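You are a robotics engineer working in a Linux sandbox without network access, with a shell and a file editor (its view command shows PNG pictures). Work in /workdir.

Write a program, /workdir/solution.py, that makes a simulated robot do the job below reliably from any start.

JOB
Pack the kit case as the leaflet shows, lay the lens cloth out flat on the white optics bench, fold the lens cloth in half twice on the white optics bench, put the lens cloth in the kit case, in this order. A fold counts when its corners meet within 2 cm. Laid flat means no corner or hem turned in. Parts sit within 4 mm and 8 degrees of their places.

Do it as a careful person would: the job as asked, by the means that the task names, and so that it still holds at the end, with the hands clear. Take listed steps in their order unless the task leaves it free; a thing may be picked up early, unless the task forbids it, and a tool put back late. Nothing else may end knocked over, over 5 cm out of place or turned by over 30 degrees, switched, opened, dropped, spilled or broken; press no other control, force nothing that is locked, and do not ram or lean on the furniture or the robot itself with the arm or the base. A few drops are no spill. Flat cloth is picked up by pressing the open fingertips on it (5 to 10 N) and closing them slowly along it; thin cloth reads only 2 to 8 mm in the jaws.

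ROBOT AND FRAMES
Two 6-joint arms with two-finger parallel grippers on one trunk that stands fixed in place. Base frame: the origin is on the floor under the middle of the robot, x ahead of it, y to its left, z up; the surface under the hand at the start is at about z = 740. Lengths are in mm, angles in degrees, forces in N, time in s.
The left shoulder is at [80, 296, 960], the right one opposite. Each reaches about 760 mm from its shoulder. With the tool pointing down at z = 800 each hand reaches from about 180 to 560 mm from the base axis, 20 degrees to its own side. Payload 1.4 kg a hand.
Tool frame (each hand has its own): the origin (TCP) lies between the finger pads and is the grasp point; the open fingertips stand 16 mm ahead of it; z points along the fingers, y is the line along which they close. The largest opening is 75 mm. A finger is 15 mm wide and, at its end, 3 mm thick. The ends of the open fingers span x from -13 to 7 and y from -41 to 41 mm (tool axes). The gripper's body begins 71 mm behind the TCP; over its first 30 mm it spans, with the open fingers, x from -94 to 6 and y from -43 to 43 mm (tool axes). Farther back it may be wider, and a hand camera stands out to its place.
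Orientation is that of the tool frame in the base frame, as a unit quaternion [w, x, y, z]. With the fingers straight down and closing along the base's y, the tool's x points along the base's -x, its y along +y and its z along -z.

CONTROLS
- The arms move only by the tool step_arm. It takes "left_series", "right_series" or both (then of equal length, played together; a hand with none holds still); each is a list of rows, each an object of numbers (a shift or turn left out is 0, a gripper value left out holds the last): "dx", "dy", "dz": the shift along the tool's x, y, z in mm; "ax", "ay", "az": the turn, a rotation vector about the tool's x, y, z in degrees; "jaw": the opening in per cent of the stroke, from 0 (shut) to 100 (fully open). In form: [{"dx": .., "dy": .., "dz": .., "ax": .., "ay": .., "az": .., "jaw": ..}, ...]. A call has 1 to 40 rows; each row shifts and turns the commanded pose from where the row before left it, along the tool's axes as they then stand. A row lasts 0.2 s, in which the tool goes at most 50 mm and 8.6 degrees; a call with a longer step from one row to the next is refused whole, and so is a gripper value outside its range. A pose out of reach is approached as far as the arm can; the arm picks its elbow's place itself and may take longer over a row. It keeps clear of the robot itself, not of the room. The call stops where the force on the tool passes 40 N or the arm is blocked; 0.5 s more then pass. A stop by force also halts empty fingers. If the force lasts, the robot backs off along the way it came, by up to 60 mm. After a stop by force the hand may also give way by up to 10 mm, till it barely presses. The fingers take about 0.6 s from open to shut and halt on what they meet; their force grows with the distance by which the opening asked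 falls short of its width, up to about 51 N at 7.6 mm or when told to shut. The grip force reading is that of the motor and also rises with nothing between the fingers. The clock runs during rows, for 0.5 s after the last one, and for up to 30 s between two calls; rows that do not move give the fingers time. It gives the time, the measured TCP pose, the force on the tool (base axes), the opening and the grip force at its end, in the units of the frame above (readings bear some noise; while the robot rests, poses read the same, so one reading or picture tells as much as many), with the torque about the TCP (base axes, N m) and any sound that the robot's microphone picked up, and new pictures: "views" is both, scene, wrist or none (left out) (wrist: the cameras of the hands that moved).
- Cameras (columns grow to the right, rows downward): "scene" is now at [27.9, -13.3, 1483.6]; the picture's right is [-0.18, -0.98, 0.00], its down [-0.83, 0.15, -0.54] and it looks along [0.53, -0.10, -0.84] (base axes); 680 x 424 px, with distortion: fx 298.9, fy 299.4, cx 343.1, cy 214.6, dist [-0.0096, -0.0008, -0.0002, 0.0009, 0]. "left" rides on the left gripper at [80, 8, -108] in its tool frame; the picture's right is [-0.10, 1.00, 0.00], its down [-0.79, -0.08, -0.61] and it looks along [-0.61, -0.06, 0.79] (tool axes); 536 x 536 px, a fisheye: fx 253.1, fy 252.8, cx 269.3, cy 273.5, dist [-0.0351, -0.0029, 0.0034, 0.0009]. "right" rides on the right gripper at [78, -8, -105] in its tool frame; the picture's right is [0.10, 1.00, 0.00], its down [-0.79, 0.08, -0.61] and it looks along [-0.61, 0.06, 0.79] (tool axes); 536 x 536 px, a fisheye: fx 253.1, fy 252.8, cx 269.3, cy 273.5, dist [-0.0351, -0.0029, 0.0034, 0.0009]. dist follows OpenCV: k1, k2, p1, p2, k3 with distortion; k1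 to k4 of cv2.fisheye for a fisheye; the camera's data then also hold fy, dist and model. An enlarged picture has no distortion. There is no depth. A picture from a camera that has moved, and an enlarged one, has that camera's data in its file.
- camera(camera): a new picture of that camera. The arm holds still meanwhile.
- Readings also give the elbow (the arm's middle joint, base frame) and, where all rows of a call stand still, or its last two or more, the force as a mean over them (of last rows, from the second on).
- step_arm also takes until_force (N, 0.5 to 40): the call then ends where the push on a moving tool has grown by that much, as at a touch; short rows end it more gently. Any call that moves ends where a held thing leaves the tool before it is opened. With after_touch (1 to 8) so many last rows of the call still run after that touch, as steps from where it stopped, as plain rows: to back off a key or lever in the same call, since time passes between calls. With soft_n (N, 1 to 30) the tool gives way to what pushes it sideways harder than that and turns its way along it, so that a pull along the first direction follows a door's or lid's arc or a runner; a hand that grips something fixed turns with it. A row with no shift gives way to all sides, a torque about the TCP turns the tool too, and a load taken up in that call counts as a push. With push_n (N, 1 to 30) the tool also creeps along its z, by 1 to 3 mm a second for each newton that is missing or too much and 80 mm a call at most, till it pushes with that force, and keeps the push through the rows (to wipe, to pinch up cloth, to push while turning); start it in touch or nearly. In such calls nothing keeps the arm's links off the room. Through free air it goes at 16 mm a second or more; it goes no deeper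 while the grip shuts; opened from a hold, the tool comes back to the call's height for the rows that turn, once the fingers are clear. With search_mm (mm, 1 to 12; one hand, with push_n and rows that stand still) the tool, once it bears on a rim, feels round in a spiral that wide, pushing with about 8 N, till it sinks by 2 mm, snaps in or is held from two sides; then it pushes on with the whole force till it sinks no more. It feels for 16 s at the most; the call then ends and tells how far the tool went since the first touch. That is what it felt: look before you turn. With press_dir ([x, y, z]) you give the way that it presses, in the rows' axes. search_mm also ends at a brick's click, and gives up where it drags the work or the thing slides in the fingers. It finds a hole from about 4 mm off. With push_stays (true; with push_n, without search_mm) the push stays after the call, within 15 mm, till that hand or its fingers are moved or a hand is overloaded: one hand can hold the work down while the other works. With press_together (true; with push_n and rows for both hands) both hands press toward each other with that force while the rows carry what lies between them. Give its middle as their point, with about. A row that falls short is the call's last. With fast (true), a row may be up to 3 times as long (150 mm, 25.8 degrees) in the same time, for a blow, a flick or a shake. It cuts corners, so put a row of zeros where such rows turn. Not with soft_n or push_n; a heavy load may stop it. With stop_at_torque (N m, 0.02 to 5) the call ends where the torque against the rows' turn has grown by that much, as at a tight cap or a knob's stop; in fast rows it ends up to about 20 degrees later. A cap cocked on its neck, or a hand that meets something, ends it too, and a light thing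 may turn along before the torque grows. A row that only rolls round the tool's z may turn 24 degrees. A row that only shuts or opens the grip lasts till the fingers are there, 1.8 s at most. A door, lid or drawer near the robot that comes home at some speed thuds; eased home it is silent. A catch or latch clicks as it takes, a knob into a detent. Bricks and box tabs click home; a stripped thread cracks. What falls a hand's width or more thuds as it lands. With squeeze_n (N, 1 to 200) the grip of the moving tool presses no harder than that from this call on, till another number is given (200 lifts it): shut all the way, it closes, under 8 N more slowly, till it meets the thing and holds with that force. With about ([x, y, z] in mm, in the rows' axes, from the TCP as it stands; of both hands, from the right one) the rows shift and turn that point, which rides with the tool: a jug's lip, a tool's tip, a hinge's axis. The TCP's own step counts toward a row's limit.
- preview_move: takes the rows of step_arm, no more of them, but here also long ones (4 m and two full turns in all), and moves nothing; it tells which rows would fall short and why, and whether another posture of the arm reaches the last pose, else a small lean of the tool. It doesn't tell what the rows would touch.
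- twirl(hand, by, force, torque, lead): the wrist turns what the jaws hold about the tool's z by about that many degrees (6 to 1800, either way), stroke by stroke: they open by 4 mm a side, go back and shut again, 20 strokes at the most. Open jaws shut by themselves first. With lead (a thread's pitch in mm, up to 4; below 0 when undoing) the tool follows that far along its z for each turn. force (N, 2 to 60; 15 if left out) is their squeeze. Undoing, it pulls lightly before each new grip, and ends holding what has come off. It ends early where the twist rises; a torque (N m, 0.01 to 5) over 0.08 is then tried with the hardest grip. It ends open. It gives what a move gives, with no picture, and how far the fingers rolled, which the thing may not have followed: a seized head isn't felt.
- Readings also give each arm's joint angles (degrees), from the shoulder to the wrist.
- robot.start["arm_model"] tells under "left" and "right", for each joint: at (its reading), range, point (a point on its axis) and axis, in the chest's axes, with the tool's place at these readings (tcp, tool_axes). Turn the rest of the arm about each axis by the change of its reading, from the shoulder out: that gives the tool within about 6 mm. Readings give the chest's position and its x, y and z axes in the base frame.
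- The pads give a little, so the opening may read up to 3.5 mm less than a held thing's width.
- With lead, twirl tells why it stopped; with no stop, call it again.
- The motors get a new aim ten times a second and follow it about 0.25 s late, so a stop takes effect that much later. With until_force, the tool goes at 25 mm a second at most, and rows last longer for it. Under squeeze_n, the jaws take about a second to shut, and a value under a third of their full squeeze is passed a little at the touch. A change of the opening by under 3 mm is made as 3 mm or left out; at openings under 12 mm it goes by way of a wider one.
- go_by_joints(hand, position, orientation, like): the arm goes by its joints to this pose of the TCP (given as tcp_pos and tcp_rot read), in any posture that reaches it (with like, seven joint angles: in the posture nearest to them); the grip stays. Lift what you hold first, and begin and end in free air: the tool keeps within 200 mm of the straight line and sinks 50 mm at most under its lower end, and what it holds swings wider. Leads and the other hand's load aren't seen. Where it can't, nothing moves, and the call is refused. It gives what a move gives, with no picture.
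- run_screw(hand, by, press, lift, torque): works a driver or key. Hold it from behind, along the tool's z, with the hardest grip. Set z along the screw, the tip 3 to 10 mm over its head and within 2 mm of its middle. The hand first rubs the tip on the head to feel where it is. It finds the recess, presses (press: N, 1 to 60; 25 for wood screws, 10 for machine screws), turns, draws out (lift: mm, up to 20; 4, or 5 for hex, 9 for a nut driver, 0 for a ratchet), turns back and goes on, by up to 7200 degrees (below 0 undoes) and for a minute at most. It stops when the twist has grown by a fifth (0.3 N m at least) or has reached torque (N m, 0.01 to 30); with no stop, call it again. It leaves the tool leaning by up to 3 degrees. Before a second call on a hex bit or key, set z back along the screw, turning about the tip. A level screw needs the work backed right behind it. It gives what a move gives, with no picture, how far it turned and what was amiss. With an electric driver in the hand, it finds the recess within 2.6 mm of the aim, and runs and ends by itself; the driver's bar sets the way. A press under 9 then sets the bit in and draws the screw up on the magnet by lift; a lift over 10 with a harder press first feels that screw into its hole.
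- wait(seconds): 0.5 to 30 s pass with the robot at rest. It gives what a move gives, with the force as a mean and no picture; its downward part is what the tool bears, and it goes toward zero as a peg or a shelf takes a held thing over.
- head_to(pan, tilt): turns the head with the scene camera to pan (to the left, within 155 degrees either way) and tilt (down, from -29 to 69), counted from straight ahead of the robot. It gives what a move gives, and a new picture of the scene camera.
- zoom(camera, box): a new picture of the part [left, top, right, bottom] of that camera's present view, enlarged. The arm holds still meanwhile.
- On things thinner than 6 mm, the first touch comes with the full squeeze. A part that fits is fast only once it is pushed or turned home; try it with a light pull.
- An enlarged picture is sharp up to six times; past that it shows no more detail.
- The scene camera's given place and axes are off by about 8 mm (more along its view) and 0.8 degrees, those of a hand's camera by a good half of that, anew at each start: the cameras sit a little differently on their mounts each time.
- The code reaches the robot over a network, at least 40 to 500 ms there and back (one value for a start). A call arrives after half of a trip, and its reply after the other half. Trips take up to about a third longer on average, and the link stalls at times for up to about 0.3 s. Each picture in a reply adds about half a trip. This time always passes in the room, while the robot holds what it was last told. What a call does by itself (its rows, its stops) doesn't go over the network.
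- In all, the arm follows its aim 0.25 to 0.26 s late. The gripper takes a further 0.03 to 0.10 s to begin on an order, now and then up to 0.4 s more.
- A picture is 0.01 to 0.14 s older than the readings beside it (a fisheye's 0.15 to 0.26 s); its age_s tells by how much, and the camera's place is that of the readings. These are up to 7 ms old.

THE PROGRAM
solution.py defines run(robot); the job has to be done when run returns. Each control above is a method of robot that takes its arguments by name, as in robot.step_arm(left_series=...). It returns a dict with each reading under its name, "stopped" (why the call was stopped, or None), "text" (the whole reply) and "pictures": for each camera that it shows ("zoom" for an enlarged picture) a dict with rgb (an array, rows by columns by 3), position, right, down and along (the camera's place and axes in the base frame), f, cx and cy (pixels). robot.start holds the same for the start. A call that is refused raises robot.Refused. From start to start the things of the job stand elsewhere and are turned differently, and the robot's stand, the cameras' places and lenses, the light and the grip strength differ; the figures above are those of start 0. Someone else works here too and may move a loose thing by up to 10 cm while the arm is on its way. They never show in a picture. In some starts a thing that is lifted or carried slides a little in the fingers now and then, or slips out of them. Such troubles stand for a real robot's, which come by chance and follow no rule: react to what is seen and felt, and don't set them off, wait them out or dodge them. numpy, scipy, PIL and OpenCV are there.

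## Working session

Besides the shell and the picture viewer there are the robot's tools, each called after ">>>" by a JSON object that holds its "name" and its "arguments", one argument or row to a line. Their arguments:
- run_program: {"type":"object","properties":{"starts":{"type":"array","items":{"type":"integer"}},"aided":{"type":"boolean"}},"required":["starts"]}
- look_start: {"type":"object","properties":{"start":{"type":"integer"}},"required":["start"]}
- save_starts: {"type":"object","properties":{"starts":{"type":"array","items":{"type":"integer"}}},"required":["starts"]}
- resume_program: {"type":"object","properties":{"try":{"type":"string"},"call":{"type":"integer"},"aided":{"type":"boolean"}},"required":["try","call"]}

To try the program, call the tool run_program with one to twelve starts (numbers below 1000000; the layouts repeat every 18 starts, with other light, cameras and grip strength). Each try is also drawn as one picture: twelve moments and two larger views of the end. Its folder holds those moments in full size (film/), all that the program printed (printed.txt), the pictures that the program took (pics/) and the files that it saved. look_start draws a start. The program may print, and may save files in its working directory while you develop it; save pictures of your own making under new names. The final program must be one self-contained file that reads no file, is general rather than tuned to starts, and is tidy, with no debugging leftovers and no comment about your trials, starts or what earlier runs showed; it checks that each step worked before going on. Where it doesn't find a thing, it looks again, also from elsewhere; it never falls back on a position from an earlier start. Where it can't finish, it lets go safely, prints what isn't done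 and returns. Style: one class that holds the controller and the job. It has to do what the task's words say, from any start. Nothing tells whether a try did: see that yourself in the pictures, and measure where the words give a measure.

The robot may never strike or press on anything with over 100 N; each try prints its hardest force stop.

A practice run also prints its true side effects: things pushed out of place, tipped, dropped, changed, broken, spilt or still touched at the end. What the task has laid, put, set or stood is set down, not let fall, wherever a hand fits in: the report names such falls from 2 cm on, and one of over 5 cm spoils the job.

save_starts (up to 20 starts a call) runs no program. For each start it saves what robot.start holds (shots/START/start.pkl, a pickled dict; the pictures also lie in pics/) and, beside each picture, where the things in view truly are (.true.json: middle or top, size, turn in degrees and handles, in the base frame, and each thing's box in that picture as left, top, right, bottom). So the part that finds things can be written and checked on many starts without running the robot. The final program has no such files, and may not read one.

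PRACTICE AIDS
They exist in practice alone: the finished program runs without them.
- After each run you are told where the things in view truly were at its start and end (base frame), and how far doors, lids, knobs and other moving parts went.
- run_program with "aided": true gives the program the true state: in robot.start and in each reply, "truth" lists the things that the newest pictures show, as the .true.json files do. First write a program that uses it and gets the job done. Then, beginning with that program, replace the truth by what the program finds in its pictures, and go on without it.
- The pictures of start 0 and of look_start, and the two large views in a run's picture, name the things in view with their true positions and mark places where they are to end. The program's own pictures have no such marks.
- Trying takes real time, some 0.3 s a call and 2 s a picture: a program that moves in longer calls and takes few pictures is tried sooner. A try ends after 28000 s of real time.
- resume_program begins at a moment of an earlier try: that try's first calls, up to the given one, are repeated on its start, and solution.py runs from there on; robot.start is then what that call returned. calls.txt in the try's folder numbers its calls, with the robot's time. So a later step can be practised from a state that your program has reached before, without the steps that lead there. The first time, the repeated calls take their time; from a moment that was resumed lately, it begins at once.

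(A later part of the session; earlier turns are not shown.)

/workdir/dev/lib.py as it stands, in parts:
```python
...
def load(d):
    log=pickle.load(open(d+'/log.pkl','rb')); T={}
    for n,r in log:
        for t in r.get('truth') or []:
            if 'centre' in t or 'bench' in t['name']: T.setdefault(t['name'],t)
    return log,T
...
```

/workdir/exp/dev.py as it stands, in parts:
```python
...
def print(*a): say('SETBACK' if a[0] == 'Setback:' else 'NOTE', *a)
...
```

```bash
cd /workdir; cat src/60_cloth.py src/80_fold.py src/90_run.py; cat exp/e39.py
```

```text
    # ------------------------------------------------------------------ handling cloth

    def tip(self, hand):
        return apply(self.pose(hand), TIP)

    def yaw(self, hand):
        return wrap(heading(self.pose(hand)[:3, 1]) - 90)

    def holds_cloth(self, hand):
        return 0.9 < self.opening(hand) < 15 and self.reply[hand + "_grip_force"] > 2

    def upright(self, hand, point, yaw, roll=0, span=0, least_tilt=0):
        """A pose with the fingertips side by side at a point, tilted no more than is needed, or None."""
        body, other = self.hand_points(hand, span), OTHER[hand]
        neighbour = apply(self.pose(other), np.r_[self.hand_points(other, 0)[::5], [-WRIST_TO_TCP]])
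        for tilt in np.arange(least_tilt, 43, 3):
            axes = tool_axes(yaw, tilt, roll)
            pose = frame(point - axes @ TIP + 6 * abs(axes[2, 0]) * UP, axes)
            if self.first_in_reach(hand, [pose], 5) is not None:
                points = apply(pose, body)
                wrists = length(apply(pose, -WRIST_TO_TCP) - neighbour[-1])
                if self.clearance(points) > 4 and wrists > 175 and length(points[::5, None] - neighbour).min() > 45 - 1.2 * least_tilt:
                    return pose
        return None

    def pinch_pose(self, hand, grasp):
        """The pose in which a hand begins to shut: the inner finger rests on the cloth, the outer on the bench."""
        spot, out, yaw, span, least_tilt, roll = grasp
        middle = self.ground(spot) + UP + span / 2 * toward(out)
        return self.upright(hand, middle, yaw, roll * np.sign(wrap(yaw - out)), span, least_tilt)

    def choose_pinch(self, hand, spot, out, swings, yaws=(90, -90), span=48, least_tilt=0, roll=3.5):
        """The most upright pinch at a spot, turned by one of the swings from the heading out, or None."""
        options = []
        for swing, yaw in itertools.product(swings, yaws):
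            room = (spot[0] - self.front_edge - 6) / max(-toward(out + swing)[0], 0.01)
            grasp = Pinch(spot, out + swing, out + swing + yaw, np.clip(room, 28, span), least_tilt, roll)
            pose = self.pinch_pose(hand, grasp)
            if pose is not None:
                twist = abs(np.degrees(joints(hand, pose)[5]))
                options.append((max(np.degrees(np.arccos(-pose[2, 2])), 12) + 0.3 * abs(swing) + 0.03 * twist, grasp))
        return min(options, key=lambda option: option[0])[1] if options else None

    def hover(self, grasps, **options):
        """Brings open hands over the places of their pinches, and gives the poses in which these begin."""
        poses = {hand: grasp and self.pinch_pose(hand, grasp) for hand, grasp in grasps.items()}
        if any(pose is None for pose in poses.values()):
            raise Setback("a hand cannot get at the cloth")
        far = max(length((pose[:3, 3] - self.place(hand))[:2]) for hand, pose in poses.items()) > 40
        ways = {hand: [shifted(pose, lift * UP) for lift in (100, 55)[not far:]] for hand, pose in poses.items()}
        self.travel(ways, jaw=min(grasp.span for grasp in grasps.values()), **options)
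        return poses

    def pinch(self, grasps, farther, force=7.5):
        """Presses the open fingertips on the cloth and closes them slowly; a hand that got nothing reaches farther in."""
        for _ in range(3):
            span = min(grasp.span if grasp else 0 for grasp in grasps.values())
            poses = self.hover({hand: grasp and grasp._replace(span=span) for hand, grasp in grasps.items()})
            self.travel({hand: [shifted(pose, 24 * UP)] for hand, pose in poses.items()})
            self.move({hand: [pose] for hand, pose in poses.items()}, pace=10, relative=True)
            self.press(poses, TIP, [force])
            steps = {hand: [] for hand in poses}
            shares = np.r_[np.linspace(1, 0, int(span / 3.9) + 1), np.zeros(5)]
            for hand, (row, share) in itertools.product(poses, enumerate(shares)):
                pose = shifted(poses[hand], -0.4 * (grasps[hand].roll > 0) * span * (1 - share) * toward(grasps[hand].out))
                load = -force * UP * min((len(shares) - 1 - row) / 3, 1)
                steps[hand].append(self.loaded(hand, self.command_for(hand, pose), TIP, load))
            self.play(steps, span * shares, squeeze_n=200)
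            grasps = {hand: grasp._replace(spot=grasp.spot - farther * toward(grasp.out))
                      for hand, grasp in grasps.items() if not self.holds_cloth(hand)}
            if not grasps:
                return
            self.rise(grasps, BENCH + 50, pace=8, jaw=20)
        raise Setback("the fingers did not get hold of the cloth")

    def pinch_by_sight(self, corners, plan):
        """Each hand looks at its corners from close by; plan(hand, corners) gives the pinch."""
        self.hover({hand: plan(hand, own) for hand, own in corners.items()}, rest=1, views="wrist")
        seen = {hand: self.sight(self.view(self.reply, hand), own, 18) for hand, own in corners.items()}
        if all(new is old for hand in corners for new, old in zip(seen[hand], corners[hand])):
            raise Setback("the cloth is not where it was")
        self.pinch({hand: plan(hand, own) for hand, own in seen.items()}, 8)

    @staticmethod
    def tilt_apart(apart):
        """The least tilt that keeps two hands clear of each other, if they face each other this far apart."""
        return np.clip((272 - apart) / 4.8, 0, 36)

    def tilted(self, hand, point, yaw, least_tilt):
        """A pose with the fingertips at a point, tilted or leant as the reach needs."""
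        bearing = heading(point - SHOULDER * [1, SIDE[hand], 1])
        yaw = bearing + np.clip(yaw - bearing, -102, 102)
        poses = [frame(point, tool_axes(yaw, tilt)) @ frame(-TIP) for tilt in np.arange(max(least_tilt, 6), 38, 3)]
        pose = self.first_in_reach(hand, poses, 5)
        far = length(point - SHOULDER * [1, SIDE[hand], 1]) > 450
        return self.leaning(hand, poses[-1 if far else 0], 5) if pose is None else pose

    def lead(self, ways, pace=30, least_tilt=0, **options):
        """Leads fingertips that hold cloth through lists of points, each with a yaw."""
        paths = {hand: [self.tilted(hand, point, yaw, least_tilt) for point, yaw in way] for hand, way in ways.items()}
        self.travel(paths, pace=pace, **options)
        if not all(map(self.holds_cloth, ways)):
            raise Setback("the cloth slipped out of the fingers")

    def let_go(self, hands, out):
        """Opens the fingers so that only the outer one moves, and brushes the edge outward with the inner one."""
        steps = {}
        for hand in hands:
            lag = self.aim[hand][:3, 3] - self.read_pose(hand)[:3, 3]
            poses = [shifted(self.pose(hand), lag + shift * toward(out) + lift * UP)
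                     for shift, lift in ((2, 0), (8, 0), (14, 0), (20, 0), (27, 0), (34, 2), (38, 12), (38, 28), (34, 45))]
            steps[hand] = [self.command_for(hand, self.leaning(hand, pose)) for pose in poses]
        self.play(steps, [0, 12, 24, 36])

    def lift(self, hands, by):
        self.travel({hand: [shifted(self.pose(hand), by * UP)] for hand in hands}, pace=18)

    def open_and_rise(self, hands):
        self.grip(hands, 8, 16, 24, 36)
        self.lift(hands, 70)

    # ------------------------------------------------------------------ folding and stowing the cloth

    def fold(self, view, sheet):
        """Both hands draw the cloth nearer by its near hem, then swing that, held taut, about the cloth's middle line."""
        sides = self.measure(view, sheet)[0]
        if not self.take_near_hem([sheet[1:3]], INSET[self.folds], DEEP[self.folds]):
            raise Setback("the hands cannot get at the near hem")
        ahead, least_tilt = self.axis(sheet), self.tilt_apart(length(self.tip("left") - self.tip("right")))
        def both(ways):
            self.lead({hand: [(point + side * PULL[self.folds] * toward(ahead + 90), ahead - 90 * side) for point in ways[hand]]
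                       for hand, side in SIDE.items()}, 16, least_tilt, rest=1, views="wrist")
            return {hand: self.view(self.reply, hand) for hand in SIDE}
        back = (254 - min(self.tip(hand)[0] for hand in SIDE)) * toward(ahead)
        starts = {hand: at_height(self.tip(hand) + back, BENCH + 2 + 3 * self.folds) for hand in SIDE}
        views = both({hand: [starts[hand] - share * back + 12 * UP for share in (0.9, 0)] for hand in SIDE})
        ahead = heading(sum(-side * self.edge(views[hand], starts[hand] + 110 * toward(ahead + 10 * side), ahead + 90 * side, 70)[1]
                            for hand, side in SIDE.items()))
        middle = (sheet.far_left.tip + sheet.far_right.tip) / 2 + back - 6 * toward(ahead)
        far_hem = self.edge(self.close_up(middle + ring(130, 0)), middle, ahead, sides[3] / 2)
        hinges = {hand: crossing(starts[hand], toward(ahead), *far_hem) - side / 2 * toward(ahead) for hand, side in zip(SIDE, sides[::2])}
        radii = {hand: (hinges[hand] - self.tip(hand)) @ toward(ahead) for hand in SIDE}
        for _ in range(TRIES):
            views = both({hand: [hinges[hand] + (radii[hand] + more) * turn(angle * toward(ahead - 90)) @ toward(ahead) for angle, more in ARC]
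                          for hand in SIDE})
            spans = {hand: np.array([(self.edge(views[hand], hinges[hand] + run * toward(ahead), ahead + out, 16)[0] - hinges[hand]) @ toward(ahead)
                                     for run, out in ((0, 180), (CLOTH / 2, 0))]) for hand in SIDE}
            print("fold ahead %.1f %.1f" % (ahead, heading(far_hem[1]) - 90), *("%s r %.0f span %s" % (hand[0], radii[hand], spans[hand].round(1)) for hand in SIDE))
        self.open_and_rise(SIDE)
        self.crease = ahead + 180

    def slide(self, sheet, goal, by):
        """Both hands press on the folded cloth and turn it while they move its middle to the goal."""
        tips = np.array([corner.tip for corner in sheet])
        middle, axes = tips.mean(0), turn(self.axis(sheet) * UP)
        reach = np.minimum(np.abs((tips - middle) @ axes).mean(0) - 30, 90) * [1, 1, 0]
        arm = max((axes @ (reach * signs) for signs in box((1, -1), (1, -1), (0,))), key=lambda v: v @ toward(90 - by / 2))
        ways = {hand: [self.tilted(hand, at_height(middle + share * (goal - middle) + side * turn(share * by * UP) @ arm, BENCH + 4),
                                   -45 * side, 21) for share in np.linspace(0, 1, 16)] for hand, side in SIDE.items()}
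        self.travel({hand: [shifted(way[0], lift * UP) for lift in (100, 25)] for hand, way in ways.items()}, jaw=0)
        self.move({hand: way[:1] for hand, way in ways.items()}, pace=10, relative=True)
        self.follow({hand: [self.loaded(hand, self.command_for(hand, pose), TIP, -5 * UP) for pose in way]
                     for hand, way in ways.items()}, 12, rest=1)
        self.press({hand: self.pose(hand) for hand in SIDE}, TIP, [4, 0])
        self.lift(SIDE, 70)
        self.crease += by

    def stow(self, view, sheet):
        """Draws the folded cloth by its spine over the tray's wall; if it hung free, its inner half would fall out."""
        def plan(hand, corners):
            near, far = (corner.tip for corner in corners)
            out = heading(far - near) - 90
            return self.choose_pinch(hand, (near + far) / 2 - 25 * toward(out), out, (0, 12, -12), (90,), 45)
        self.look_for()
        self.pinch_by_sight({"right": [sheet.near_right, sheet.far_right]}, plan)
        tray = self.pose("case") @ frame(TRAY)
        ahead, start = heading(tray[:3, 0]), apply(inverse(tray), self.tip("right"))
        way = [start + 12 * UP] + [(0, y, z) for y, z in ((240, 22), (165, 32), (130, 58), (80, 58), (40, 51), (-10, 41), (-55, 18))
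                                   if y < start[1] - 10]
        self.lead({"right": [(apply(tray, point), ahead) for point in way]}, pace=18)
        self.open_and_rise(["right"])

    def out_of_place(self, sheet):
        """Where the folded cloth has to go and by how much it has to turn for the next step, or None if it lies well."""
        self.crease += wrap(self.axis(sheet) - self.crease, 90)
        tray = apply(self.pose("case"), TRAY)
        x, facing = (self.work_place()[0] + CLOTH / 2, 90) if self.folds == 1 else (tray[0], -90)
        goal, by = np.array([x, max(self.case_side() + 170, 30), BENCH]), wrap(facing - self.crease)
        miss = np.abs(goal - np.mean([corner.tip for corner in sheet], 0))
        return (goal, 1.06 * by) if abs(by) > 12 or miss[0] > 18 * self.folds or miss[1] > 45 else None

    def put_cloth_away(self):
        """Looks at the cloth after every step, and takes the step that its state calls for."""
        smoothed = False
        for _ in range(24):
            view = self.look_at_cloth()
            sheet = self.sheet(view)
            folds = self.count_folds(view, sheet)
            self.folds = -1 if folds is None or folds > self.folds + 1 else folds
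            if self.folds == 2 and self.over_tray(self.hem(view)[0], 8):
                return
            curled = [corner for corner in sheet if corner.flaw > 9] if self.folds == 0 and not smoothed else []
            smoothed = len(curled) > 0
            shift = self.out_of_place(sheet) if self.folds > 0 else None
            for corner in curled:
                self.smooth(corner)
            if shift:
                self.slide(sheet, *shift)
            elif not smoothed:
                (self.spread, self.fold, self.fold, self.stow)[self.folds + 1](view, sheet)
        raise Setback("the cloth does not stay in shape")

    def drop_off(self, hands):
        """Lays cloth that these hands hold down well inside of the bench, with one hand alone."""
        keeper = min(hands, key=lambda hand: -SIDE[hand])
        if self.tip(keeper)[0] < self.front_edge + 60 and len(hands) == 2:
            self.lead({hand: [(self.tip(hand) + [90, 0, 40], self.yaw(hand))] for hand in hands})
        self.grip([OTHER[keeper]], 20, 40)
        self.park([OTHER[keeper]])
        self.trail(keeper, 0)
        self.lead({keeper: [(at_height(self.tip(keeper) + [0, 15 * SIDE[keeper], 0], BENCH + 35), 0)]})
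        self.open_and_rise([keeper])

    # ------------------------------------------------------------------ the job

    def free_hands(self):
        """Sets down what the hands hold and lifts them clear. The part at work has to be found anew."""
        name = self.at_work
        hand = self.things.get(name, [None])[0]
        if hand in SIDE and self.opening(hand) > WIDTH[name] - 9:
            self.rise([hand], BENCH + 100, pace=8)
            self.set_down(hand, name, frame(self.free_spot(name)))
        self.things.pop(name, None)
        holders = [hand for hand in SIDE if name is None and self.holds_cloth(hand)]
        if holders:
            self.drop_off(holders)
        for hand in SIDE:
            if self.place(hand)[2] < BENCH + 120:
                self.grip([hand], 52, 52)
                self.rise([hand], BENCH + 130, pace=15)

    def succeeds(self, *steps):
        try:
            for step in steps:
                step()
        except (Setback, self.robot.Refused) as setback:
            print("Setback:", setback)
            return False
        return True

    def do_job(self):
        steps = [("finding the things", self.survey)]
        steps += [("packing the " + name, functools.partial(self.pack, name)) for name in PARTS]
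        steps += [("spreading, folding and stowing the cloth", self.put_cloth_away)]
        while steps and any(self.succeeds(self.free_hands, steps[0][1]) for _ in range(8)):
            self.at_work = None
            print("Done:", steps.pop(0)[0])
        if steps:
            any(self.succeeds(self.free_hands, functools.partial(self.park, SIDE)) for _ in range(3))
            print("Not done:", "; ".join(title for title, _ in steps))


def run(robot):
    KitPacker(robot).do_job()
def midfold(self,view,sheet):
    ahead=self.axis(sheet); span=SPAN
    mids={'left':(sheet[0].tip+sheet[1].tip)/2,'right':(sheet[2].tip+sheet[3].tip)/2}; ins=14+6*self.folds
    tilt=self.tilt_apart(length(mids['left']-mids['right'])-2*ins)
    self.pinch({h:self.choose_pinch(h,mids[h]-ins*s*toward(ahead+90)+span/2*toward(ahead),ahead+180,(0,),(90*s,),span,tilt,0) for h,s in SIDE.items()},0)
    self.w('right','pinched',90)
    y=self.work_place()[1]-50*self.folds; width=length(self.tip('left')-self.tip('right'))+14; edge=self.front_edge; x=(self.tip('left')+self.tip('right'))[0]/2
    def both(*way,**o): return self.lead({h:[(np.array([x,y+s*width/2,BENCH+z]),-s*90) for x,z in way] for h,s in SIDE.items()},least_tilt=tilt,**o)
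    self.lift(SIDE,60); both((x,120),(x-40,175),pace=18,rest=1); self.wf(self.picture('right'),'up')
    both((edge-30,175),(edge-30,95),pace=22,rest=1)
    both((edge+40,85),(edge+120,50),(edge+200,12),pace=16); self.snap('laid')
    self.open_and_rise(SIDE)
SPAN=46
def main(k):
    global SPAN
    run,n,SPAN=variant(('082_start2',153,46),('083_start12',187,66)); k.resume(run,n); k.folds=1; k.crease=0
    v=k.look_at_cloth(); sh=k.sheet(v); k.slide(sh,*k.out_of_place(sh))
    v=k.look_at_cloth(); midfold(k,v,k.sheet(v)); k.look_at_cloth()
```

```bash
cd /workdir; cat src/50_see_cloth.py src/70_spread.py; cat exp/dev.py; cat dev/mk.sh dev/vv.sh dev/ed.py
```

```text
    # ------------------------------------------------------------------ seeing the cloth

    def hem(self, view):
        """The cloth's outline as points 2 mm apart, anticlockwise, and which of them border on something bright."""
        mask = cv2.morphologyEx(coloured(view, "cloth").astype(np.uint8), cv2.MORPH_CLOSE, disc(2))
        rims = [rim[:, 0] for rim in cv2.findContours(mask, cv2.RETR_EXTERNAL, cv2.CHAIN_APPROX_NONE)[0]]
        rims = [rim for rim in rims if len(rim) > 60 and length(self.on_level(view, rim.mean(0)) - [450, 0, BENCH]) < 750]
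        if not rims:
            raise Setback("the cloth is not in sight")
        pixels = ndimage.gaussian_filter1d(max(rims, key=cv2.contourArea).astype(float), 0.8, 0, mode="wrap")
        points = self.on_level(view, pixels, BENCH + 2)
        run = np.cumsum(length(points - np.roll(points, 1, 0)))
        points = np.transpose([np.interp(np.arange(0, run[-1], 2.0), run, axis, period=run[-1]) for axis in points.T])
        outward = np.cross(unit(np.roll(points, -2, 0) - np.roll(points, 2, 0)), UP)
        beside = self.project(view, points + 4 * outward)
        return points, in_picture(view, beside) & ~sample(coloured(view, "lens"), beside, 0)

    def corners(self, view):
        """The pointed places of the cloth's outline: tip, heading outward, and how unlike a true corner each is."""
        points, free = self.hem(view)
        ahead, behind = ([np.roll(points, side * step, 0) for step in (3, 8, 13, 30)] for side in (-1, 1))
        first, second = unit(ahead[2] - ahead[0]), unit(behind[2] - behind[0])
        angle = np.degrees(np.arctan2(np.cross(first, second)[:, 2], (first * second).sum(1))) % 360
        jut = np.cross(points - behind[0], unit(ahead[0] - behind[0]))[:, 2]
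        jut += np.cross(points - behind[1], unit(ahead[1] - behind[1]))[:, 2]
        found = []
        for i in np.flatnonzero((jut == ndimage.maximum_filter1d(jut, 11, mode="wrap")) & (jut > 7) & free):
            bent = sum(abs(np.cross(way[i], spot[i] - side[0][i])[2])
                       for way, side in ((first, ahead), (second, behind)) for spot in (points, side[1]))
            apex = crossing(ahead[2][i], ahead[3][i] - ahead[2][i], behind[2][i], behind[3][i] - behind[2][i])
            tip, reach = (apex, 3) if length(apex - points[i]) < 12 else (points[i], 2)
            out = heading(unit(tip - ahead[reach][i]) + unit(tip - behind[reach][i]))
            found.append(Corner(tip, out, abs(angle[i] - 88) / 15 + bent / 3))
        return found

    def sight(self, view, corners, radius):
        """These corners as a new picture shows them; those that it does not show stay as they are."""
        seen = self.corners(view)
        def mismatch(old, new):
            return length(new.tip - old.tip) / radius + abs(wrap(new.out - old.out)) / 45 + new.flaw / 6
        return [min(seen + [old], key=lambda new: 1.7 if new is old else mismatch(old, new)) for old in corners]

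    def edge(self, view, middle, out, half):
        """A point on, and the direction of, an edge of the cloth that is expected at a place, facing the heading out."""
        points, free = self.hem(view)
        along = toward(out + 90)
        near = free & (np.abs((points - middle) @ turn(out * UP))[:, :2] < (25, half)).all(1)
        near &= unit(np.roll(points, -3, 0) - np.roll(points, 3, 0)) @ along > 0.9
        if near.sum() < half / 4:
            return middle, along
        point, way = line_through(points[near])
        return crossing(point, way, middle, toward(out)), way * np.sign(way @ along)

    def look_at_cloth(self, hands=tuple(SIDE)):
        """An enlarged picture of the whole cloth, taken with these hands out of the way."""
        self.park(hands)
        for aside in (80, 400, -300):
            self.face([450, aside, BENCH])
            try:
                points = self.hem(self.scene)[0]
            except Setback:
                continue
            return self.close_up((points[:, None] + box((-30, 30), (-30, 30), (0,))).reshape(-1, 3))
        raise Setback("the cloth is not in sight")

    def sheet(self, view):
        """The four-sided figure that fits the cloth's outline. A corner's flaw is how far the cloth falls short of it."""
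        points = self.hem(view)[0]
        outs = wrap(cv2.minAreaRect(points[:, :2].astype(np.float32))[2], 90) + np.array([45, 135, -135, -45])
        ends = [np.argmax(points @ toward(out)) for out in outs]
        sides = [np.array_split(stretch(points, first, last), 8) for first, last in zip(ends, np.roll(ends, -1))]
        tips = [crossing(*line_through(np.concatenate(sides[i - 1][4:7])), *line_through(np.concatenate(sides[i][1:4])))
                for i in range(4)]
        return Sheet(*(Corner(tip, out, length(points - tip).min()) for tip, out in zip(tips, outs)))

    @staticmethod
    def axis(sheet):
        """The heading from a sheet's near side to its far side, to judge by all four sides."""
        far_left, near_left, near_right, far_right = (corner.tip for corner in sheet)
        ahead, left = far_left + far_right - near_left - near_right, far_left + near_left - far_right - near_right
        return heading(ahead + np.cross(left, UP))

    def measure(self, view, sheet):
        """The lengths of a sheet's left, near, right and far side, and how far the hem strays from them."""
        points = self.hem(view)[0]
        tips = np.array([corner.tip for corner in sheet])
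        sides = np.roll(tips, -1, 0) - tips
        inside = np.cross(unit(sides), points[:, None] - tips)[..., 2].min(1)
        return length(sides), np.abs(inside[length(points[:, None] - tips).min(1) > 40]).max(initial=0)

    def count_folds(self, view, sheet):
        """How often the cloth is neatly folded, to judge by its outline: 0 if it is spread, None if it is in disorder."""
        sides, stray = self.measure(view, sheet)
        whole, half = np.abs(sides - CLOTH - 3) < 11, np.abs(sides - CLOTH / 2 - 4) < 16
        if whole.all() and stray < 8:
            return 0
        if any(half[i::2].all() and whole[1 - i::2].all() for i in (0, 1)) and stray < 12:
            return 1
        return 2 if half.all() and stray < 15 else None

    def near_hems(self, view):
        """Pairs of a left and a right corner with a straight edge between them that faces the robot, the best first."""
        points, options = self.hem(view)[0], []
        if cv2.contourArea(points[:, :2].astype(np.float32)) < 0.57 * CLOTH ** 2:
            return []
        for left, right in itertools.permutations(self.corners(view), 2):
            edge = right.tip - left.tip
            between = stretch(points, *(np.argmin(length(points - corner.tip)) for corner in (left, right)))
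            bent, skew = np.abs(np.cross(unit(edge), between - left.tip)[:, 2]).max(), abs(wrap(heading(edge) + 90))
            if 190 < length(edge) < CLOTH + 30 and skew < 50 and bent < 30:
                options.append((left.flaw + right.flaw + abs(length(edge) - CLOTH) / 8 + bent / 4 + skew / 15, left, right))
        return [option[1:] for option in sorted(options, key=lambda option: option[0])]

    # ------------------------------------------------------------------ spreading the cloth

    def case_side(self):
        return apply(self.pose("case"), SHAPES["case"][0])[:, 1].max()

    def work_place(self):
        """Where the middle of the spread cloth's near hem belongs, with room from the leaflet and the case."""
        y = max(self.case_side() + CLOTH / 2 + 45, 100)
        foot = apply(self.leaflet, grid([0], np.arange(-210, 211, 10), 0)[0])
        back = foot[np.abs(foot[:, 1] - y) < CLOTH / 2 + 20, 0].min(initial=800)
        return np.array([min(max(self.front_edge + 32, 282), max(back - CLOTH - 12, self.front_edge + 12)), y, BENCH])

    def take_any(self, hands, corners):
        """One of these hands pinches the first of these corners that it can get at. Gives that hand, or None."""
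        for corner, order in itertools.product(corners, range(len(hands))):
            hand = sorted(hands, key=lambda hand: -SIDE[hand] * (corner.tip[1] + 60))[order]
            spot = corner.tip - 30 * toward(corner.out)
            grasp = self.choose_pinch(hand, spot, corner.out, (0, 25, -25, 50, -50, 80, -80))
            if grasp:
                self.pinch({hand: grasp}, 14)
                return hand
        return None

    def trail(self, hand, yaw):
        """Lets the cloth hang from a hand, then draws it out on the bench toward that hand's side."""
        side, x, tip = SIDE[hand], max(self.front_edge + 125, 390), self.tip(hand)
        start = max(self.case_side() + 80, -200) if hand == "left" else 330
        way = [np.array([x, start + side * run, BENCH + z]) for run, z in ((70, 425), (0, 415), (120, 295), (290, 125), (420, 60))]
        self.lift([hand], 50)
        self.lead({hand: [(point, yaw) for point in [at_height((tip + way[0]) / 2, BENCH + 300)] + way[:2]]}, pace=36, rest=2)
        self.lead({hand: [(point, yaw) for point in way[2:]]})

    def take_two_tips(self, view):
        """One hand trails the cloth by a tip, so that it lies like a kite; the other takes a side tip of the kite."""
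        points = self.hem(view)[0]
        middle = points.mean(0)
        def promise(corner):
            jut = corner.tip - middle
            return length(jut) + 0.8 * jut @ toward(-28) - 2.5 * corner.flaw + self.random.normal(0, 6 * self.lays)
        blunt = [Corner(point, heading(point - middle), 0) for point in points[::20]]
        holder = self.take_any(SIDE, sorted(self.corners(view), key=promise)[::-1] + sorted(blunt, key=promise)[::-1])
        if holder is None:
            raise Setback("no hand can get at the cloth")
        for yaw, farthest in ((0, 320), (-60, 345), (30, 420)):
            self.trail(holder, yaw * SIDE[holder])
            view, held = self.look_at_cloth([OTHER[holder]]), self.tip(holder)
            tips = [corner for corner in self.corners(view) if 150 + 10 * corner.flaw < length(corner.tip - held) < farthest]
            tips.sort(key=lambda corner: corner.flaw + abs(length(corner.tip - held) - 250) / 20)
            if self.take_any([OTHER[holder]], tips):
                return
        raise Setback("no second tip of the cloth was found")

    def take_near_hem(self, hems, insets=(13, 13), depth=23):
        """Both hands pinch the first of these hems that they can get at, just inside of its corners."""
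        for left, right in hems:
            across, apart = heading(left.tip - right.tip), length(left.tip - right.tip)
            def plan(hand, corners):
                spot = corners[0].tip - insets[hand == "right"] * SIDE[hand] * toward(across) + depth * toward(across - 90)
                return self.choose_pinch(hand, spot, across + 90, (0, 12, -12, 24, -24, 36, -36, 50, -50),
                                         (90 * SIDE[hand],), max(depth + 18, 48), self.tilt_apart(apart - sum(insets)), ROLL[max(self.folds, 0)])
            if plan("left", [left]) and plan("right", [right]):
                self.pinch_by_sight({"left": [left], "right": [right]}, plan)
                return True
        return False

    def lay(self):
        """Hangs the cloth taut between the hands and lays it out, away from the robot.

        Drawn up over the bench's edge, its lower hem cannot tuck under. It keeps sharp bends,
        so it is let go while it still slants down from the fingers.
        """
        (near, y, _), edge = self.work_place(), self.front_edge
        inward = {hand: toward(self.yaw(hand)) @ (self.tip(OTHER[hand]) - self.tip(hand)) > 0 for hand in SIDE}
        def apart():
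            return length(self.tip("left") - self.tip("right"))
        def both(*way):
            return {hand: [(np.array([x, y + side * width / 2, BENCH + z]), -side * yaw * inward[hand]) for x, z, yaw in way]
                    for hand, side in SIDE.items()}
        width = max(apart() - 8, 240)
        self.lift(SIDE, 50)
        self.lead(both((near + 70, 170, 70), (near + 50, 315, 80)))
        while apart() > width - 10 and width < 400:
            width += 22
            self.lead(both((near + 50, 315, 80)), pace=12, rest=1)
        width = apart() + 5
        self.lead(both((max(edge - 35, 190), 305, 80), (max(edge - 35, 190), 215, 80)), pace=22)
        self.lead(both((edge + 150, 150, 80), (near + 255, 42, 70)), pace=18)
        self.open_and_rise(SIDE)
        self.lays += 1

    def spread(self, view, _):
        if not self.take_near_hem(self.near_hems(view)):
            self.take_two_tips(view)
        self.lay()

    def smooth(self, corner):
        """Unrolls a curled corner with shut fingertips and presses it down."""
        for hand in sorted(SIDE, key=lambda hand: -SIDE[hand] * corner.tip[1]):
            for yaw in corner.out + np.array([90, -90, 0, 180]):
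                way = [self.upright(hand, at_height(corner.tip - back * toward(corner.out), BENCH + z), yaw)
                       for back, z in ((50, 100), (50, 25), (46, 5), (24, 5), (16, 10), (8, 9), (6, 1))]
                if all(pose is not None for pose in way):
                    self.travel({hand: way[:2]}, jaw=0)
                    self.go(hand, *way[2:], pace=5, relative=True)
                    self.press({hand: way[-1]}, TIP, [5, 5, 0])
                    self.rise([hand], BENCH + 70, pace=15)
                    return self.park([hand])


import pickle, time, traceback
np.set_printoptions(precision=1, suppress=True, linewidth=200)
_LOG = open('out.txt', 'w')
def say(*a):
    _LOG.write(' '.join(('%.2f' % x if isinstance(x, float) else str(x)) for x in a) + '\n'); _LOG.flush()
TN = {'case': 'kit case', 'camera': 'vision camera', 'lens': 'camera lens', 'dust cap': 'dust cap', 'lens cap': 'lens cap'}
class Dev(KitPacker):
    def __init__(s, robot):
        s.log = []; s.T = {}; s.npic = 0; s.t0 = time.time()
        s.note('start', {}, robot.start)
        if 'scene' not in robot.start.get('pictures', {}): robot.start.setdefault('pictures', {})['scene'] = {}
        super().__init__(robot)
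    def note(s, name, args, r):
        for t in r.get('truth') or []:
            if 'centre' in t or 'bench' in t['name']: s.T[t['name']] = t
        s.log.append(dict(name=name, args=args, r=r))
    def state(s): return pickle.dumps({k: v for k, v in s.__dict__.items() if k not in ('robot', 'log', 'reply', 'scene')} | {'scene': {k: v for k, v in s.scene.items() if k not in ('hsv', 'shades', 'rgb')}})
    def call(s, control, **a):
        s.log[-1]['state'] = s.state()
        r = super().call(control, **a); s.note(control, a, r)
        n = len(s.log) - 1
        if control == 'step_arm':
            for h in SIDE:
                if h + '_series' in a:
                    p = s.pose(h); z = p[:3, 2]
                    say(n, 't%.0f/%.0f' % (r['t'], time.time() - s.t0), h[0], p[:3, 3], 'yaw %.0f tilt %.0f' % (heading(p[:3, 1]) - 90, np.degrees(np.arccos(-z[2]))), 'F', np.array(r[h + '_contact_force']).round().astype(int), 'op %.1f' % r[h + '_opening'],
                        ' '.join('%s=%s' % (k[:5], v) for k, v in a.items() if 'series' not in k and k not in ('press_dir', 'views')), 'REACH' * any('out of reach' in k for k in r), (r['stopped'] or '')[:60], r.get('heard', ''))
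        else: say(n, control, a)
        return r
    def errors(s, names):
        return {n: (apply(s.pose(n), UP * HEIGHT[n] / 2) - s.T[TN[n]]['centre']).round(1).tolist() for n in names if n in s.things and TN[n] in s.T}
    def observe(s, view, names=None, starts=0):
        h = view['camera']; a = s.pose(h) if h in SIDE else None
        o = super().observe(view, names, starts)
        say('    obs', h[0], ' '.join('%s%d' % (k.replace('dust cap', 'Y').replace('lens cap', 'R')[:3], 100 * v) for k, v in o.items()), np.r_[gap(a, s.pose(h))] if h in SIDE else '')
        return o
    def resume(s, run, n):
        L = pickle.load(open('/workdir/runs/%s/log.pkl' % run, 'rb')); st = pickle.loads(L[n]['state']); st.pop('t0'); st.pop('npic')
        s.log = [dict(name='pad', r={})] * n + s.log
        s.__dict__.update(st); s.scene['rgb'] = np.zeros((424, 680, 3), np.uint8)
    def save(s):
        s.log[-1]['state'] = s.state(); pickle.dump(s.log, open('log.pkl', 'wb'))
def run(robot):
    k = Dev(robot)
    try: main(k)
    except Exception: say(traceback.format_exc()); print('EXC')
    finally: k.save()
def _cl(s, tag='', at=None, half=230):
    at = np.array([420, 60, 740.]) if at is None else np.array(at, float)
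    v = s.close_up(at + box((-half, half), (-half, half), (0,))); t = s.T['lens cloth']; s.npic += 1
    im = v['rgb'][..., ::-1].copy(); cv2.putText(im, '%d %s' % (len(s.log) - 1, tag), (5, 22), 0, .8, (255, 0, 0), 2); cv2.imwrite('c%02d.png' % s.npic, im)
    c = np.array(t['own_corners']) + (s.place('case') - s.T['kit case']['centre']) * [1, 1, 0]
    say('CLOTH', len(s.log) - 1, tag, c.round().astype(int).tolist(), t['lies_open'], t['top_z'], 'sides', length(c - np.roll(c, -1, 0)).round(), {k: v for k, v in t.items() if k not in ('name', 'centre', 'corners', 'top_z', 'own_corners', 'lies_open', 'box')} or '')
    return c
Dev.cl = _cl
def _w(s, hand, tag='', half=65):
    c = s.project(s.view(s.robot.start, hand) if 0 else s.picture(hand), s.tip(hand)).astype(int).tolist() if 0 else [265 if hand == 'left' else 273, 265]
    v = s.view(s.call('zoom', camera=hand, box=[c[0] - half, c[1] - half, c[0] + half, c[1] + half]), hand, 'zoom'); s.npic += 1
    im = cv2.resize(v['rgb'][..., ::-1], (680, 680))[128:552].copy(); cv2.putText(im, '%d %s' % (len(s.log) - 1, tag), (5, 42), 0, 1.2, (255, 0, 0), 2); cv2.imwrite('c%02d.png' % s.npic, im)
Dev.w = _w
def _wf(s, v, tag=''):
    im = cv2.resize(v['rgb'][..., ::-1], (680, 680))[20:444].copy(); s.npic += 1; cv2.putText(im, '%d %s' % (len(s.log) - 1, tag), (5, 42), 0, 1.2, (255, 120, 0), 2); cv2.imwrite('c%02d.png' % s.npic, im)
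Dev.wf = _wf
def _top(s, tag, at, half=170):
    c = s.cl(tag, at, half); v = s.view(s.log[-1]['r'], 'scene', 'zoom'); sc = 212 / half
    P = grid(at[0] - (np.arange(424) - 212) / sc, at[1] - (np.arange(680) - 340) / sc, 744); u = s.project(v, P).astype(np.float32)
    im = cv2.remap(v['rgb'][..., ::-1].copy(), u[..., 0], u[..., 1], cv2.INTER_CUBIC)
    for i, p in enumerate(c): cv2.circle(im, (int(340 - (p[1] - at[1]) * sc), int(212 - (p[0] - at[0]) * sc)), 3, [(255, 0, 0), (0, 255, 0), (255, 255, 0), (255, 0, 255)][i], -1)
    cv2.putText(im, '%d %s' % (len(s.log) - 1, tag), (5, 22), 0, .8, (255, 0, 0), 2); cv2.imwrite('c%02d.png' % s.npic, im); return c
Dev.top = _top
def variant(*options):
    n = int(open('/tmp/variant').read()); open('/tmp/variant', 'w').write(str(n + 1)); say('NOTE variant', options[n]); return options[n]
def _look(s, hands=tuple(SIDE)):
    v = KitPacker.look_at_cloth(s, hands); t = s.T.get('lens cloth'); P = s.hem(v)[0]; s.npic += 1
    at = (P.min(0) + P.max(0)) / 2; sc = min(424 / (np.ptp(P[:, 0]) + 50), 680 / (np.ptp(P[:, 1]) + 50))
    u = s.project(v, grid(at[0] - (np.arange(424) - 212) / sc, at[1] - (np.arange(680) - 340) / sc, 742)).astype(np.float32)
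    im = cv2.remap(v['rgb'][..., ::-1].copy(), u[..., 0], u[..., 1], cv2.INTER_CUBIC); px = lambda p: (int(340 - (p[1] - at[1]) * sc), int(212 - (p[0] - at[0]) * sc))
    for c in s.corners(v): cv2.line(im, px(c.tip + 4 * toward(c.out)), px(c.tip + 14 * toward(c.out)), (0, 0, 0), 2); cv2.putText(im, '%.0f' % c.flaw, px(c.tip + 18 * toward(c.out)), 0, .7, (0, 0, 0), 2)
    note = ''
    if t:
        c = np.array(t['own_corners']) + (s.place('case') - s.T['kit case']['centre']) * [1, 1, 0]
        for i, p in enumerate(c): cv2.circle(im, px(p), 5, [(255, 0, 0), (0, 255, 0), (255, 255, 0), (255, 0, 255)][i], -1)
        note = 'open %.2f sides %s z %s' % (t['lies_open'], length(c - np.roll(c, -1, 0)).round().astype(int), (c[:, 2] - 740).astype(int))
    sh = s.sheet(v) if len(hands) == 2 else None
    if sh: m = s.measure(v, sh); note += ' seen %s %.0f %s' % (m[0].round().astype(int), m[1], np.round([c.flaw for c in sh]).astype(int))
    say('CLOTH', len(s.log) - 1, note, 'x %.0f..%.0f' % (P[:, 0].min(), P[:, 0].max()))
    cv2.putText(im, '%d' % (len(s.log) - 1), (50, 26), 0, 1, (255, 0, 0), 2); cv2.imwrite('c%02d.png' % s.npic, im); return v
Dev.look_at_cloth = _look
def _pinch(s, grasps, *a):
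    r = KitPacker.pinch(s, grasps, *a)
    say('NOTE pinch', len(s.log) - 1, *['%s %s yaw %.0f tilt %.0f op %.1f' % (h[0], s.tip(h).round().astype(int), s.yaw(h), np.degrees(np.arccos(-s.pose(h)[2, 2])), s.opening(h)) for h in grasps]); return r
Dev.pinch = _pinch
def _auto(s):
    """resume: finds the run and call by the robot's time and pose"""
    import glob, os
    r0 = s.robot.start
    for run in open('/tmp/resume_from').read().split():
        L = pickle.load(open('/workdir/runs/%s/log.pkl' % run, 'rb'))
        n = [i for i, e in enumerate(L) if 'state' in e and abs(e['r'].get('t', -9) - r0['t']) < 0.3 and e['r'].get('left_tcp_pos', r0['left_tcp_pos']) == r0['left_tcp_pos']]
        if n: return s.resume(run, n[-1])
def _snap(s, tag=''):
    if s.scene['rgb'].max() == 0 or abs(heading(s.scene['along'])) > 20: s.face([450, 60, 740])
    v = s.view(s.call('zoom', camera='scene', box=[150, 60, 590, 334]), 'scene', 'zoom'); s.npic += 1; t = s.T['lens cloth']
    im = v['rgb'][..., ::-1].copy(); cv2.putText(im, '%d %s' % (len(s.log) - 1, tag), (50, 26), 0, 1, (255, 0, 0), 2); cv2.imwrite('c%02d.png' % s.npic, im)
    say('CLOTH', len(s.log) - 1, tag, (np.array(t['own_corners']) + (s.place('case') - s.T['kit case']['centre']) * [1, 1, 0]).round().astype(int).tolist())
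Dev.snap = _snap
def film(*names):
    for name in names:
        def f(s, *a, _f=getattr(Dev, name), _n=name, **k):
            r = _f(s, *a, **k); keep = s.reply; s.snap(_n); s.reply = keep; return r
        setattr(Dev, name, f)
def print(*a): say('SETBACK' if a[0] == 'Setback:' else 'NOTE', *a)
_cf = Dev.count_folds
def _cf2(s, v, sh): r = _cf(s, v, sh); say('NOTE folds', r); return r
Dev.count_folds = _cf2
def limit(n):
    def call(s, control, _c=Dev.call, **a):
        if len(s.log) > n: raise SystemError('enough')
        return _c(s, control, **a)
    Dev.call = call
def stepwise(parts=(0,4,8,20)):
    def play(s, steps, openings, _p=Dev.play, **o):
        if 'squeeze_n' not in o: return _p(s, steps, openings, **o)
        for a,b in zip(parts,parts[1:]):
            for h in steps: s.w(h,'row%d'%a,60)
            r=_p(s,{h:v[a:b] for h,v in steps.items()},openings[a:b],**o)
        for h in steps: s.w(h,'op%.1f'%r[h+'_opening'],60)
        return r
    Dev.play=play
def flat_run(k, *cases, calls=75):
    run, n, *rest = variant(*cases); k.resume('065_start%d' % run if isinstance(run, int) else run, n); limit(n + calls)
    for d in rest: globals().update(d)
    k.put_cloth_away()
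def until_pad(k,*cases,calls=45):
    def stop(*a): raise SystemExit
    Dev.stow=Dev.spread=stop; o=Dev.out_of_place; Dev.out_of_place=lambda s,sh: o(s,sh) if s.folds<2 else None
    try: flat_run(k,*cases,calls=calls)
    except SystemExit: pass
    except Setback as e: say('SETBACK',e)
def _edge(s,v,*a):
    p,w=KitPacker.edge(s,v,*a)
    if v['camera']=='scene':
        im=v['rgb'][...,::-1].copy(); cv2.polylines(im,[s.project(v,np.array([p-a[2]*w,p+a[2]*w])).astype(np.int32)],True,(0,255,0),1); s.npic+=1; cv2.imwrite('c%02d.png'%s.npic,im); say('CLOTH',len(s.log)-1,'drawn')
    return p,w
Dev.edge=_edge
#!/bin/bash
cd /workdir; echo 0 > /tmp/variant; if [ $# = 0 ]; then cat src/[0-9]*.py > solution.py; else cat src/[0-9]*.py exp/dev.py "$@" > solution.py; fi; python3 -m py_compile solution.py; python3 -m pyflakes solution.py 2>/dev/null | grep -v redefin | head
#!/bin/bash
# vv.sh N cols width: montage + notes of the newest N runs
cd /workdir; rm -f dev/m.png; fs=""; for d in $(ls -d runs/* | tail -$1); do echo $d; grep -E "${4:-CLOTH|Error|SETB|REACH|stopped|File|NOTE}" $d/out.txt | cut -c1-150; fs="$fs $(ls $d/c[0-9]*.png 2>/dev/null)"; done; python3 dev/mont.py ${2:-4} ${3:-400} $fs 2>/dev/null
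def sub(f,*pairs):
    p='/workdir/src/'+f if not f.startswith('/') else f; s=open(p).read()
    for a,b in zip(pairs[::2],pairs[1::2]):
        assert s.count(a)==1,(s.count(a),a[:80]); s=s.replace(a,b)
    open(p,'w').write(s)
def meth(f,name,new):
    """replace a whole def (method or function) by new text"""
    import re
    p='/workdir/src/'+f if not f.startswith('/') else f; s=open(p).read()
    m=re.search(r'^( *)(@staticmethod\n *)?def %s\('%name,s,re.M); ind=m.group(1)
    e=re.compile(r'\n\n+(?= {0,%d}\S)'%len(ind)).search(s,m.end())
    end=e.start() if e else len(s.rstrip('\n'))
    s=s[:m.start()]+new.strip('\n')+s[end:] if new.strip() else s[:m.start()]+s[e.end() if e else len(s):]
    open(p,'w').write(s)
import glob
def S(*pairs):
    """replace unique text in whichever src file has it"""
    for a,b in zip(pairs[::2],pairs[1::2]):
        fs=[f for f in glob.glob('/workdir/src/[0-9]*.py') if a in open(f).read()]; assert len(fs)==1,(fs,a[:80]); sub(fs[0],a,b)
def M(name,new):
    fs=[f for f in glob.glob('/workdir/src/[0-9]*.py') if 'def %s('%name in open(f).read()]; assert len(fs)==1,(fs,name); meth(fs[0],name,new)
```

```bash
cd /workdir; python3 - <<'E'
import pickle
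for run in ('084_start2','085_start12'):
    L=pickle.load(open('runs/%s/log.pkl'%run,'rb'))
    for i,e in enumerate(L):
        if e['r'].get('stopped'):
            print(run,i,e['r']['stopped'][:400], round(e['r']['t']-L[i-1]['r']['t'],1), len(e['args'].get('right_series',[])))
E
grep -vE "obs|zoom|head_to" runs/084_start2/out.txt | sed -n '18,50p' | cut -c1-150
```

```text
084_start2 168 stopped in row 10 (left hand): the held thing left the tool; the commanded pose is now the measured one 5.1 17
085_start12 202 stopped in row 16 (left hand): the held thing left the tool; the commanded pose is now the measured one 7.4 22
085_start12 208 stopped in row 14 (right hand): the held thing left the tool; the commanded pose is now the measured one 6.6 22
165 t411/47 l [428.5 105.  782.3] yaw -93 tilt 34 F [0 0 1] op 46.4    
165 t411/47 r [421.  -15.7 784.2] yaw 86 tilt 35 F [0 0 0] op 45.8    
166 t413/49 l [429.5 104.9 758.8] yaw -93 tilt 35 F [0 0 1] op 46.4    
166 t413/49 r [421.  -15.6 760.2] yaw 86 tilt 35 F [1 0 1] op 45.8    
167 t415/55 l [428.5 106.  757.1] yaw -93 tilt 34 F [0 0 7] op 46.4    
167 t415/55 r [419.2 -15.5 758.3] yaw 87 tilt 35 F [-1 -1  8] op 45.8    
168 t420/72 l [430.3 102.  760.3] yaw -93 tilt 35 F [0 1 0] op 7.8 squee=200  stopped in row 10 (left hand): the held thing left the tool; 
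168 t420/72 r [421.5 -10.3 762.3] yaw 87 tilt 36 F [1 0 1] op 3.8 squee=200  stopped in row 10 (left hand): the held thing left the tool; 
169 t422/76 l [424.8 104.7 782.5] yaw -93 tilt 35 F [-1  0  0] op 19.7    
170 t423/79 l [428.6 103.8 813.8] yaw -93 tilt 34 F [0 1 0] op 45.8    
171 t424/82 l [432.  105.1 788.8] yaw -93 tilt 35 F [-1  0  1] op 45.8    
172 t426/87 l [430.  104.4 758.8] yaw -94 tilt 34 F [-2  1  2] op 45.8    
173 t427/91 l [429.9 106.6 757.2] yaw -93 tilt 34 F [0 0 5] op 45.8    
174 t433/110 l [429.2 105.  759.5] yaw -94 tilt 34 F [0 0 0] op 3.5 squee=200   
NOTE pinch 174 l [429  96 746] yaw -94 tilt 34 op 3.5 r [421  -3 748] yaw 87 tilt 36 op 7.8
176 t436/120 l [429.  106.5 819. ] yaw -93 tilt 33 F [-1  0 -1] op 3.5    
176 t436/120 r [417.  -16.  813.3] yaw 86 tilt 35 F [ 0 -1 -1] op 7.8    
177 t439/129 l [385.3 114.4 930.1] yaw -90 tilt 34 F [1 1 0] op 3.5    
177 t439/129 r [387.1 -13.9 930.3] yaw 90 tilt 35 F [1 0 0] op 7.8    
Traceback (most recent call last):
  File "solution.py", line 1707, in run
    try: main(k)
         ~~~~^^^
  File "solution.py", line 1825, in main
    v=k.look_at_cloth(); midfold(k,v,k.sheet(v)); k.look_at_cloth()
                         ~~~~~~~^^^^^^^^^^^^^^^^
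  File "solution.py", line 1816, in midfold
    self.lift(SIDE,60); both((x,120),(x-40,175),pace=18,rest=1); self.wf(self.picture('right'),'up')
                        ~~~~^^^^^^^^^^^^^^^^^^^^^^^^^^^^^^^^^^^
  File "solution.py", line 1815, in both
    def both(*way,**o): return self.lead({h:[(np.array([x,y+s*width/2,BENCH+z]),-s*90) for x,z in way] for h,s in SIDE.items()},least_tilt=tilt,**o)
                               ~~~~~~~~~^^^^^^^^^^^^^^^^^^^^^^^^^^^^^^^^^^^^^^^^^^^^^^^^^^^^^^^^^^^^^^^^^^^^^^^^^^^^^^^^^^^^^^^^^^^^^^^^^^^^^^^^^^^^
  File "solution.py", line 1391, in lead
```

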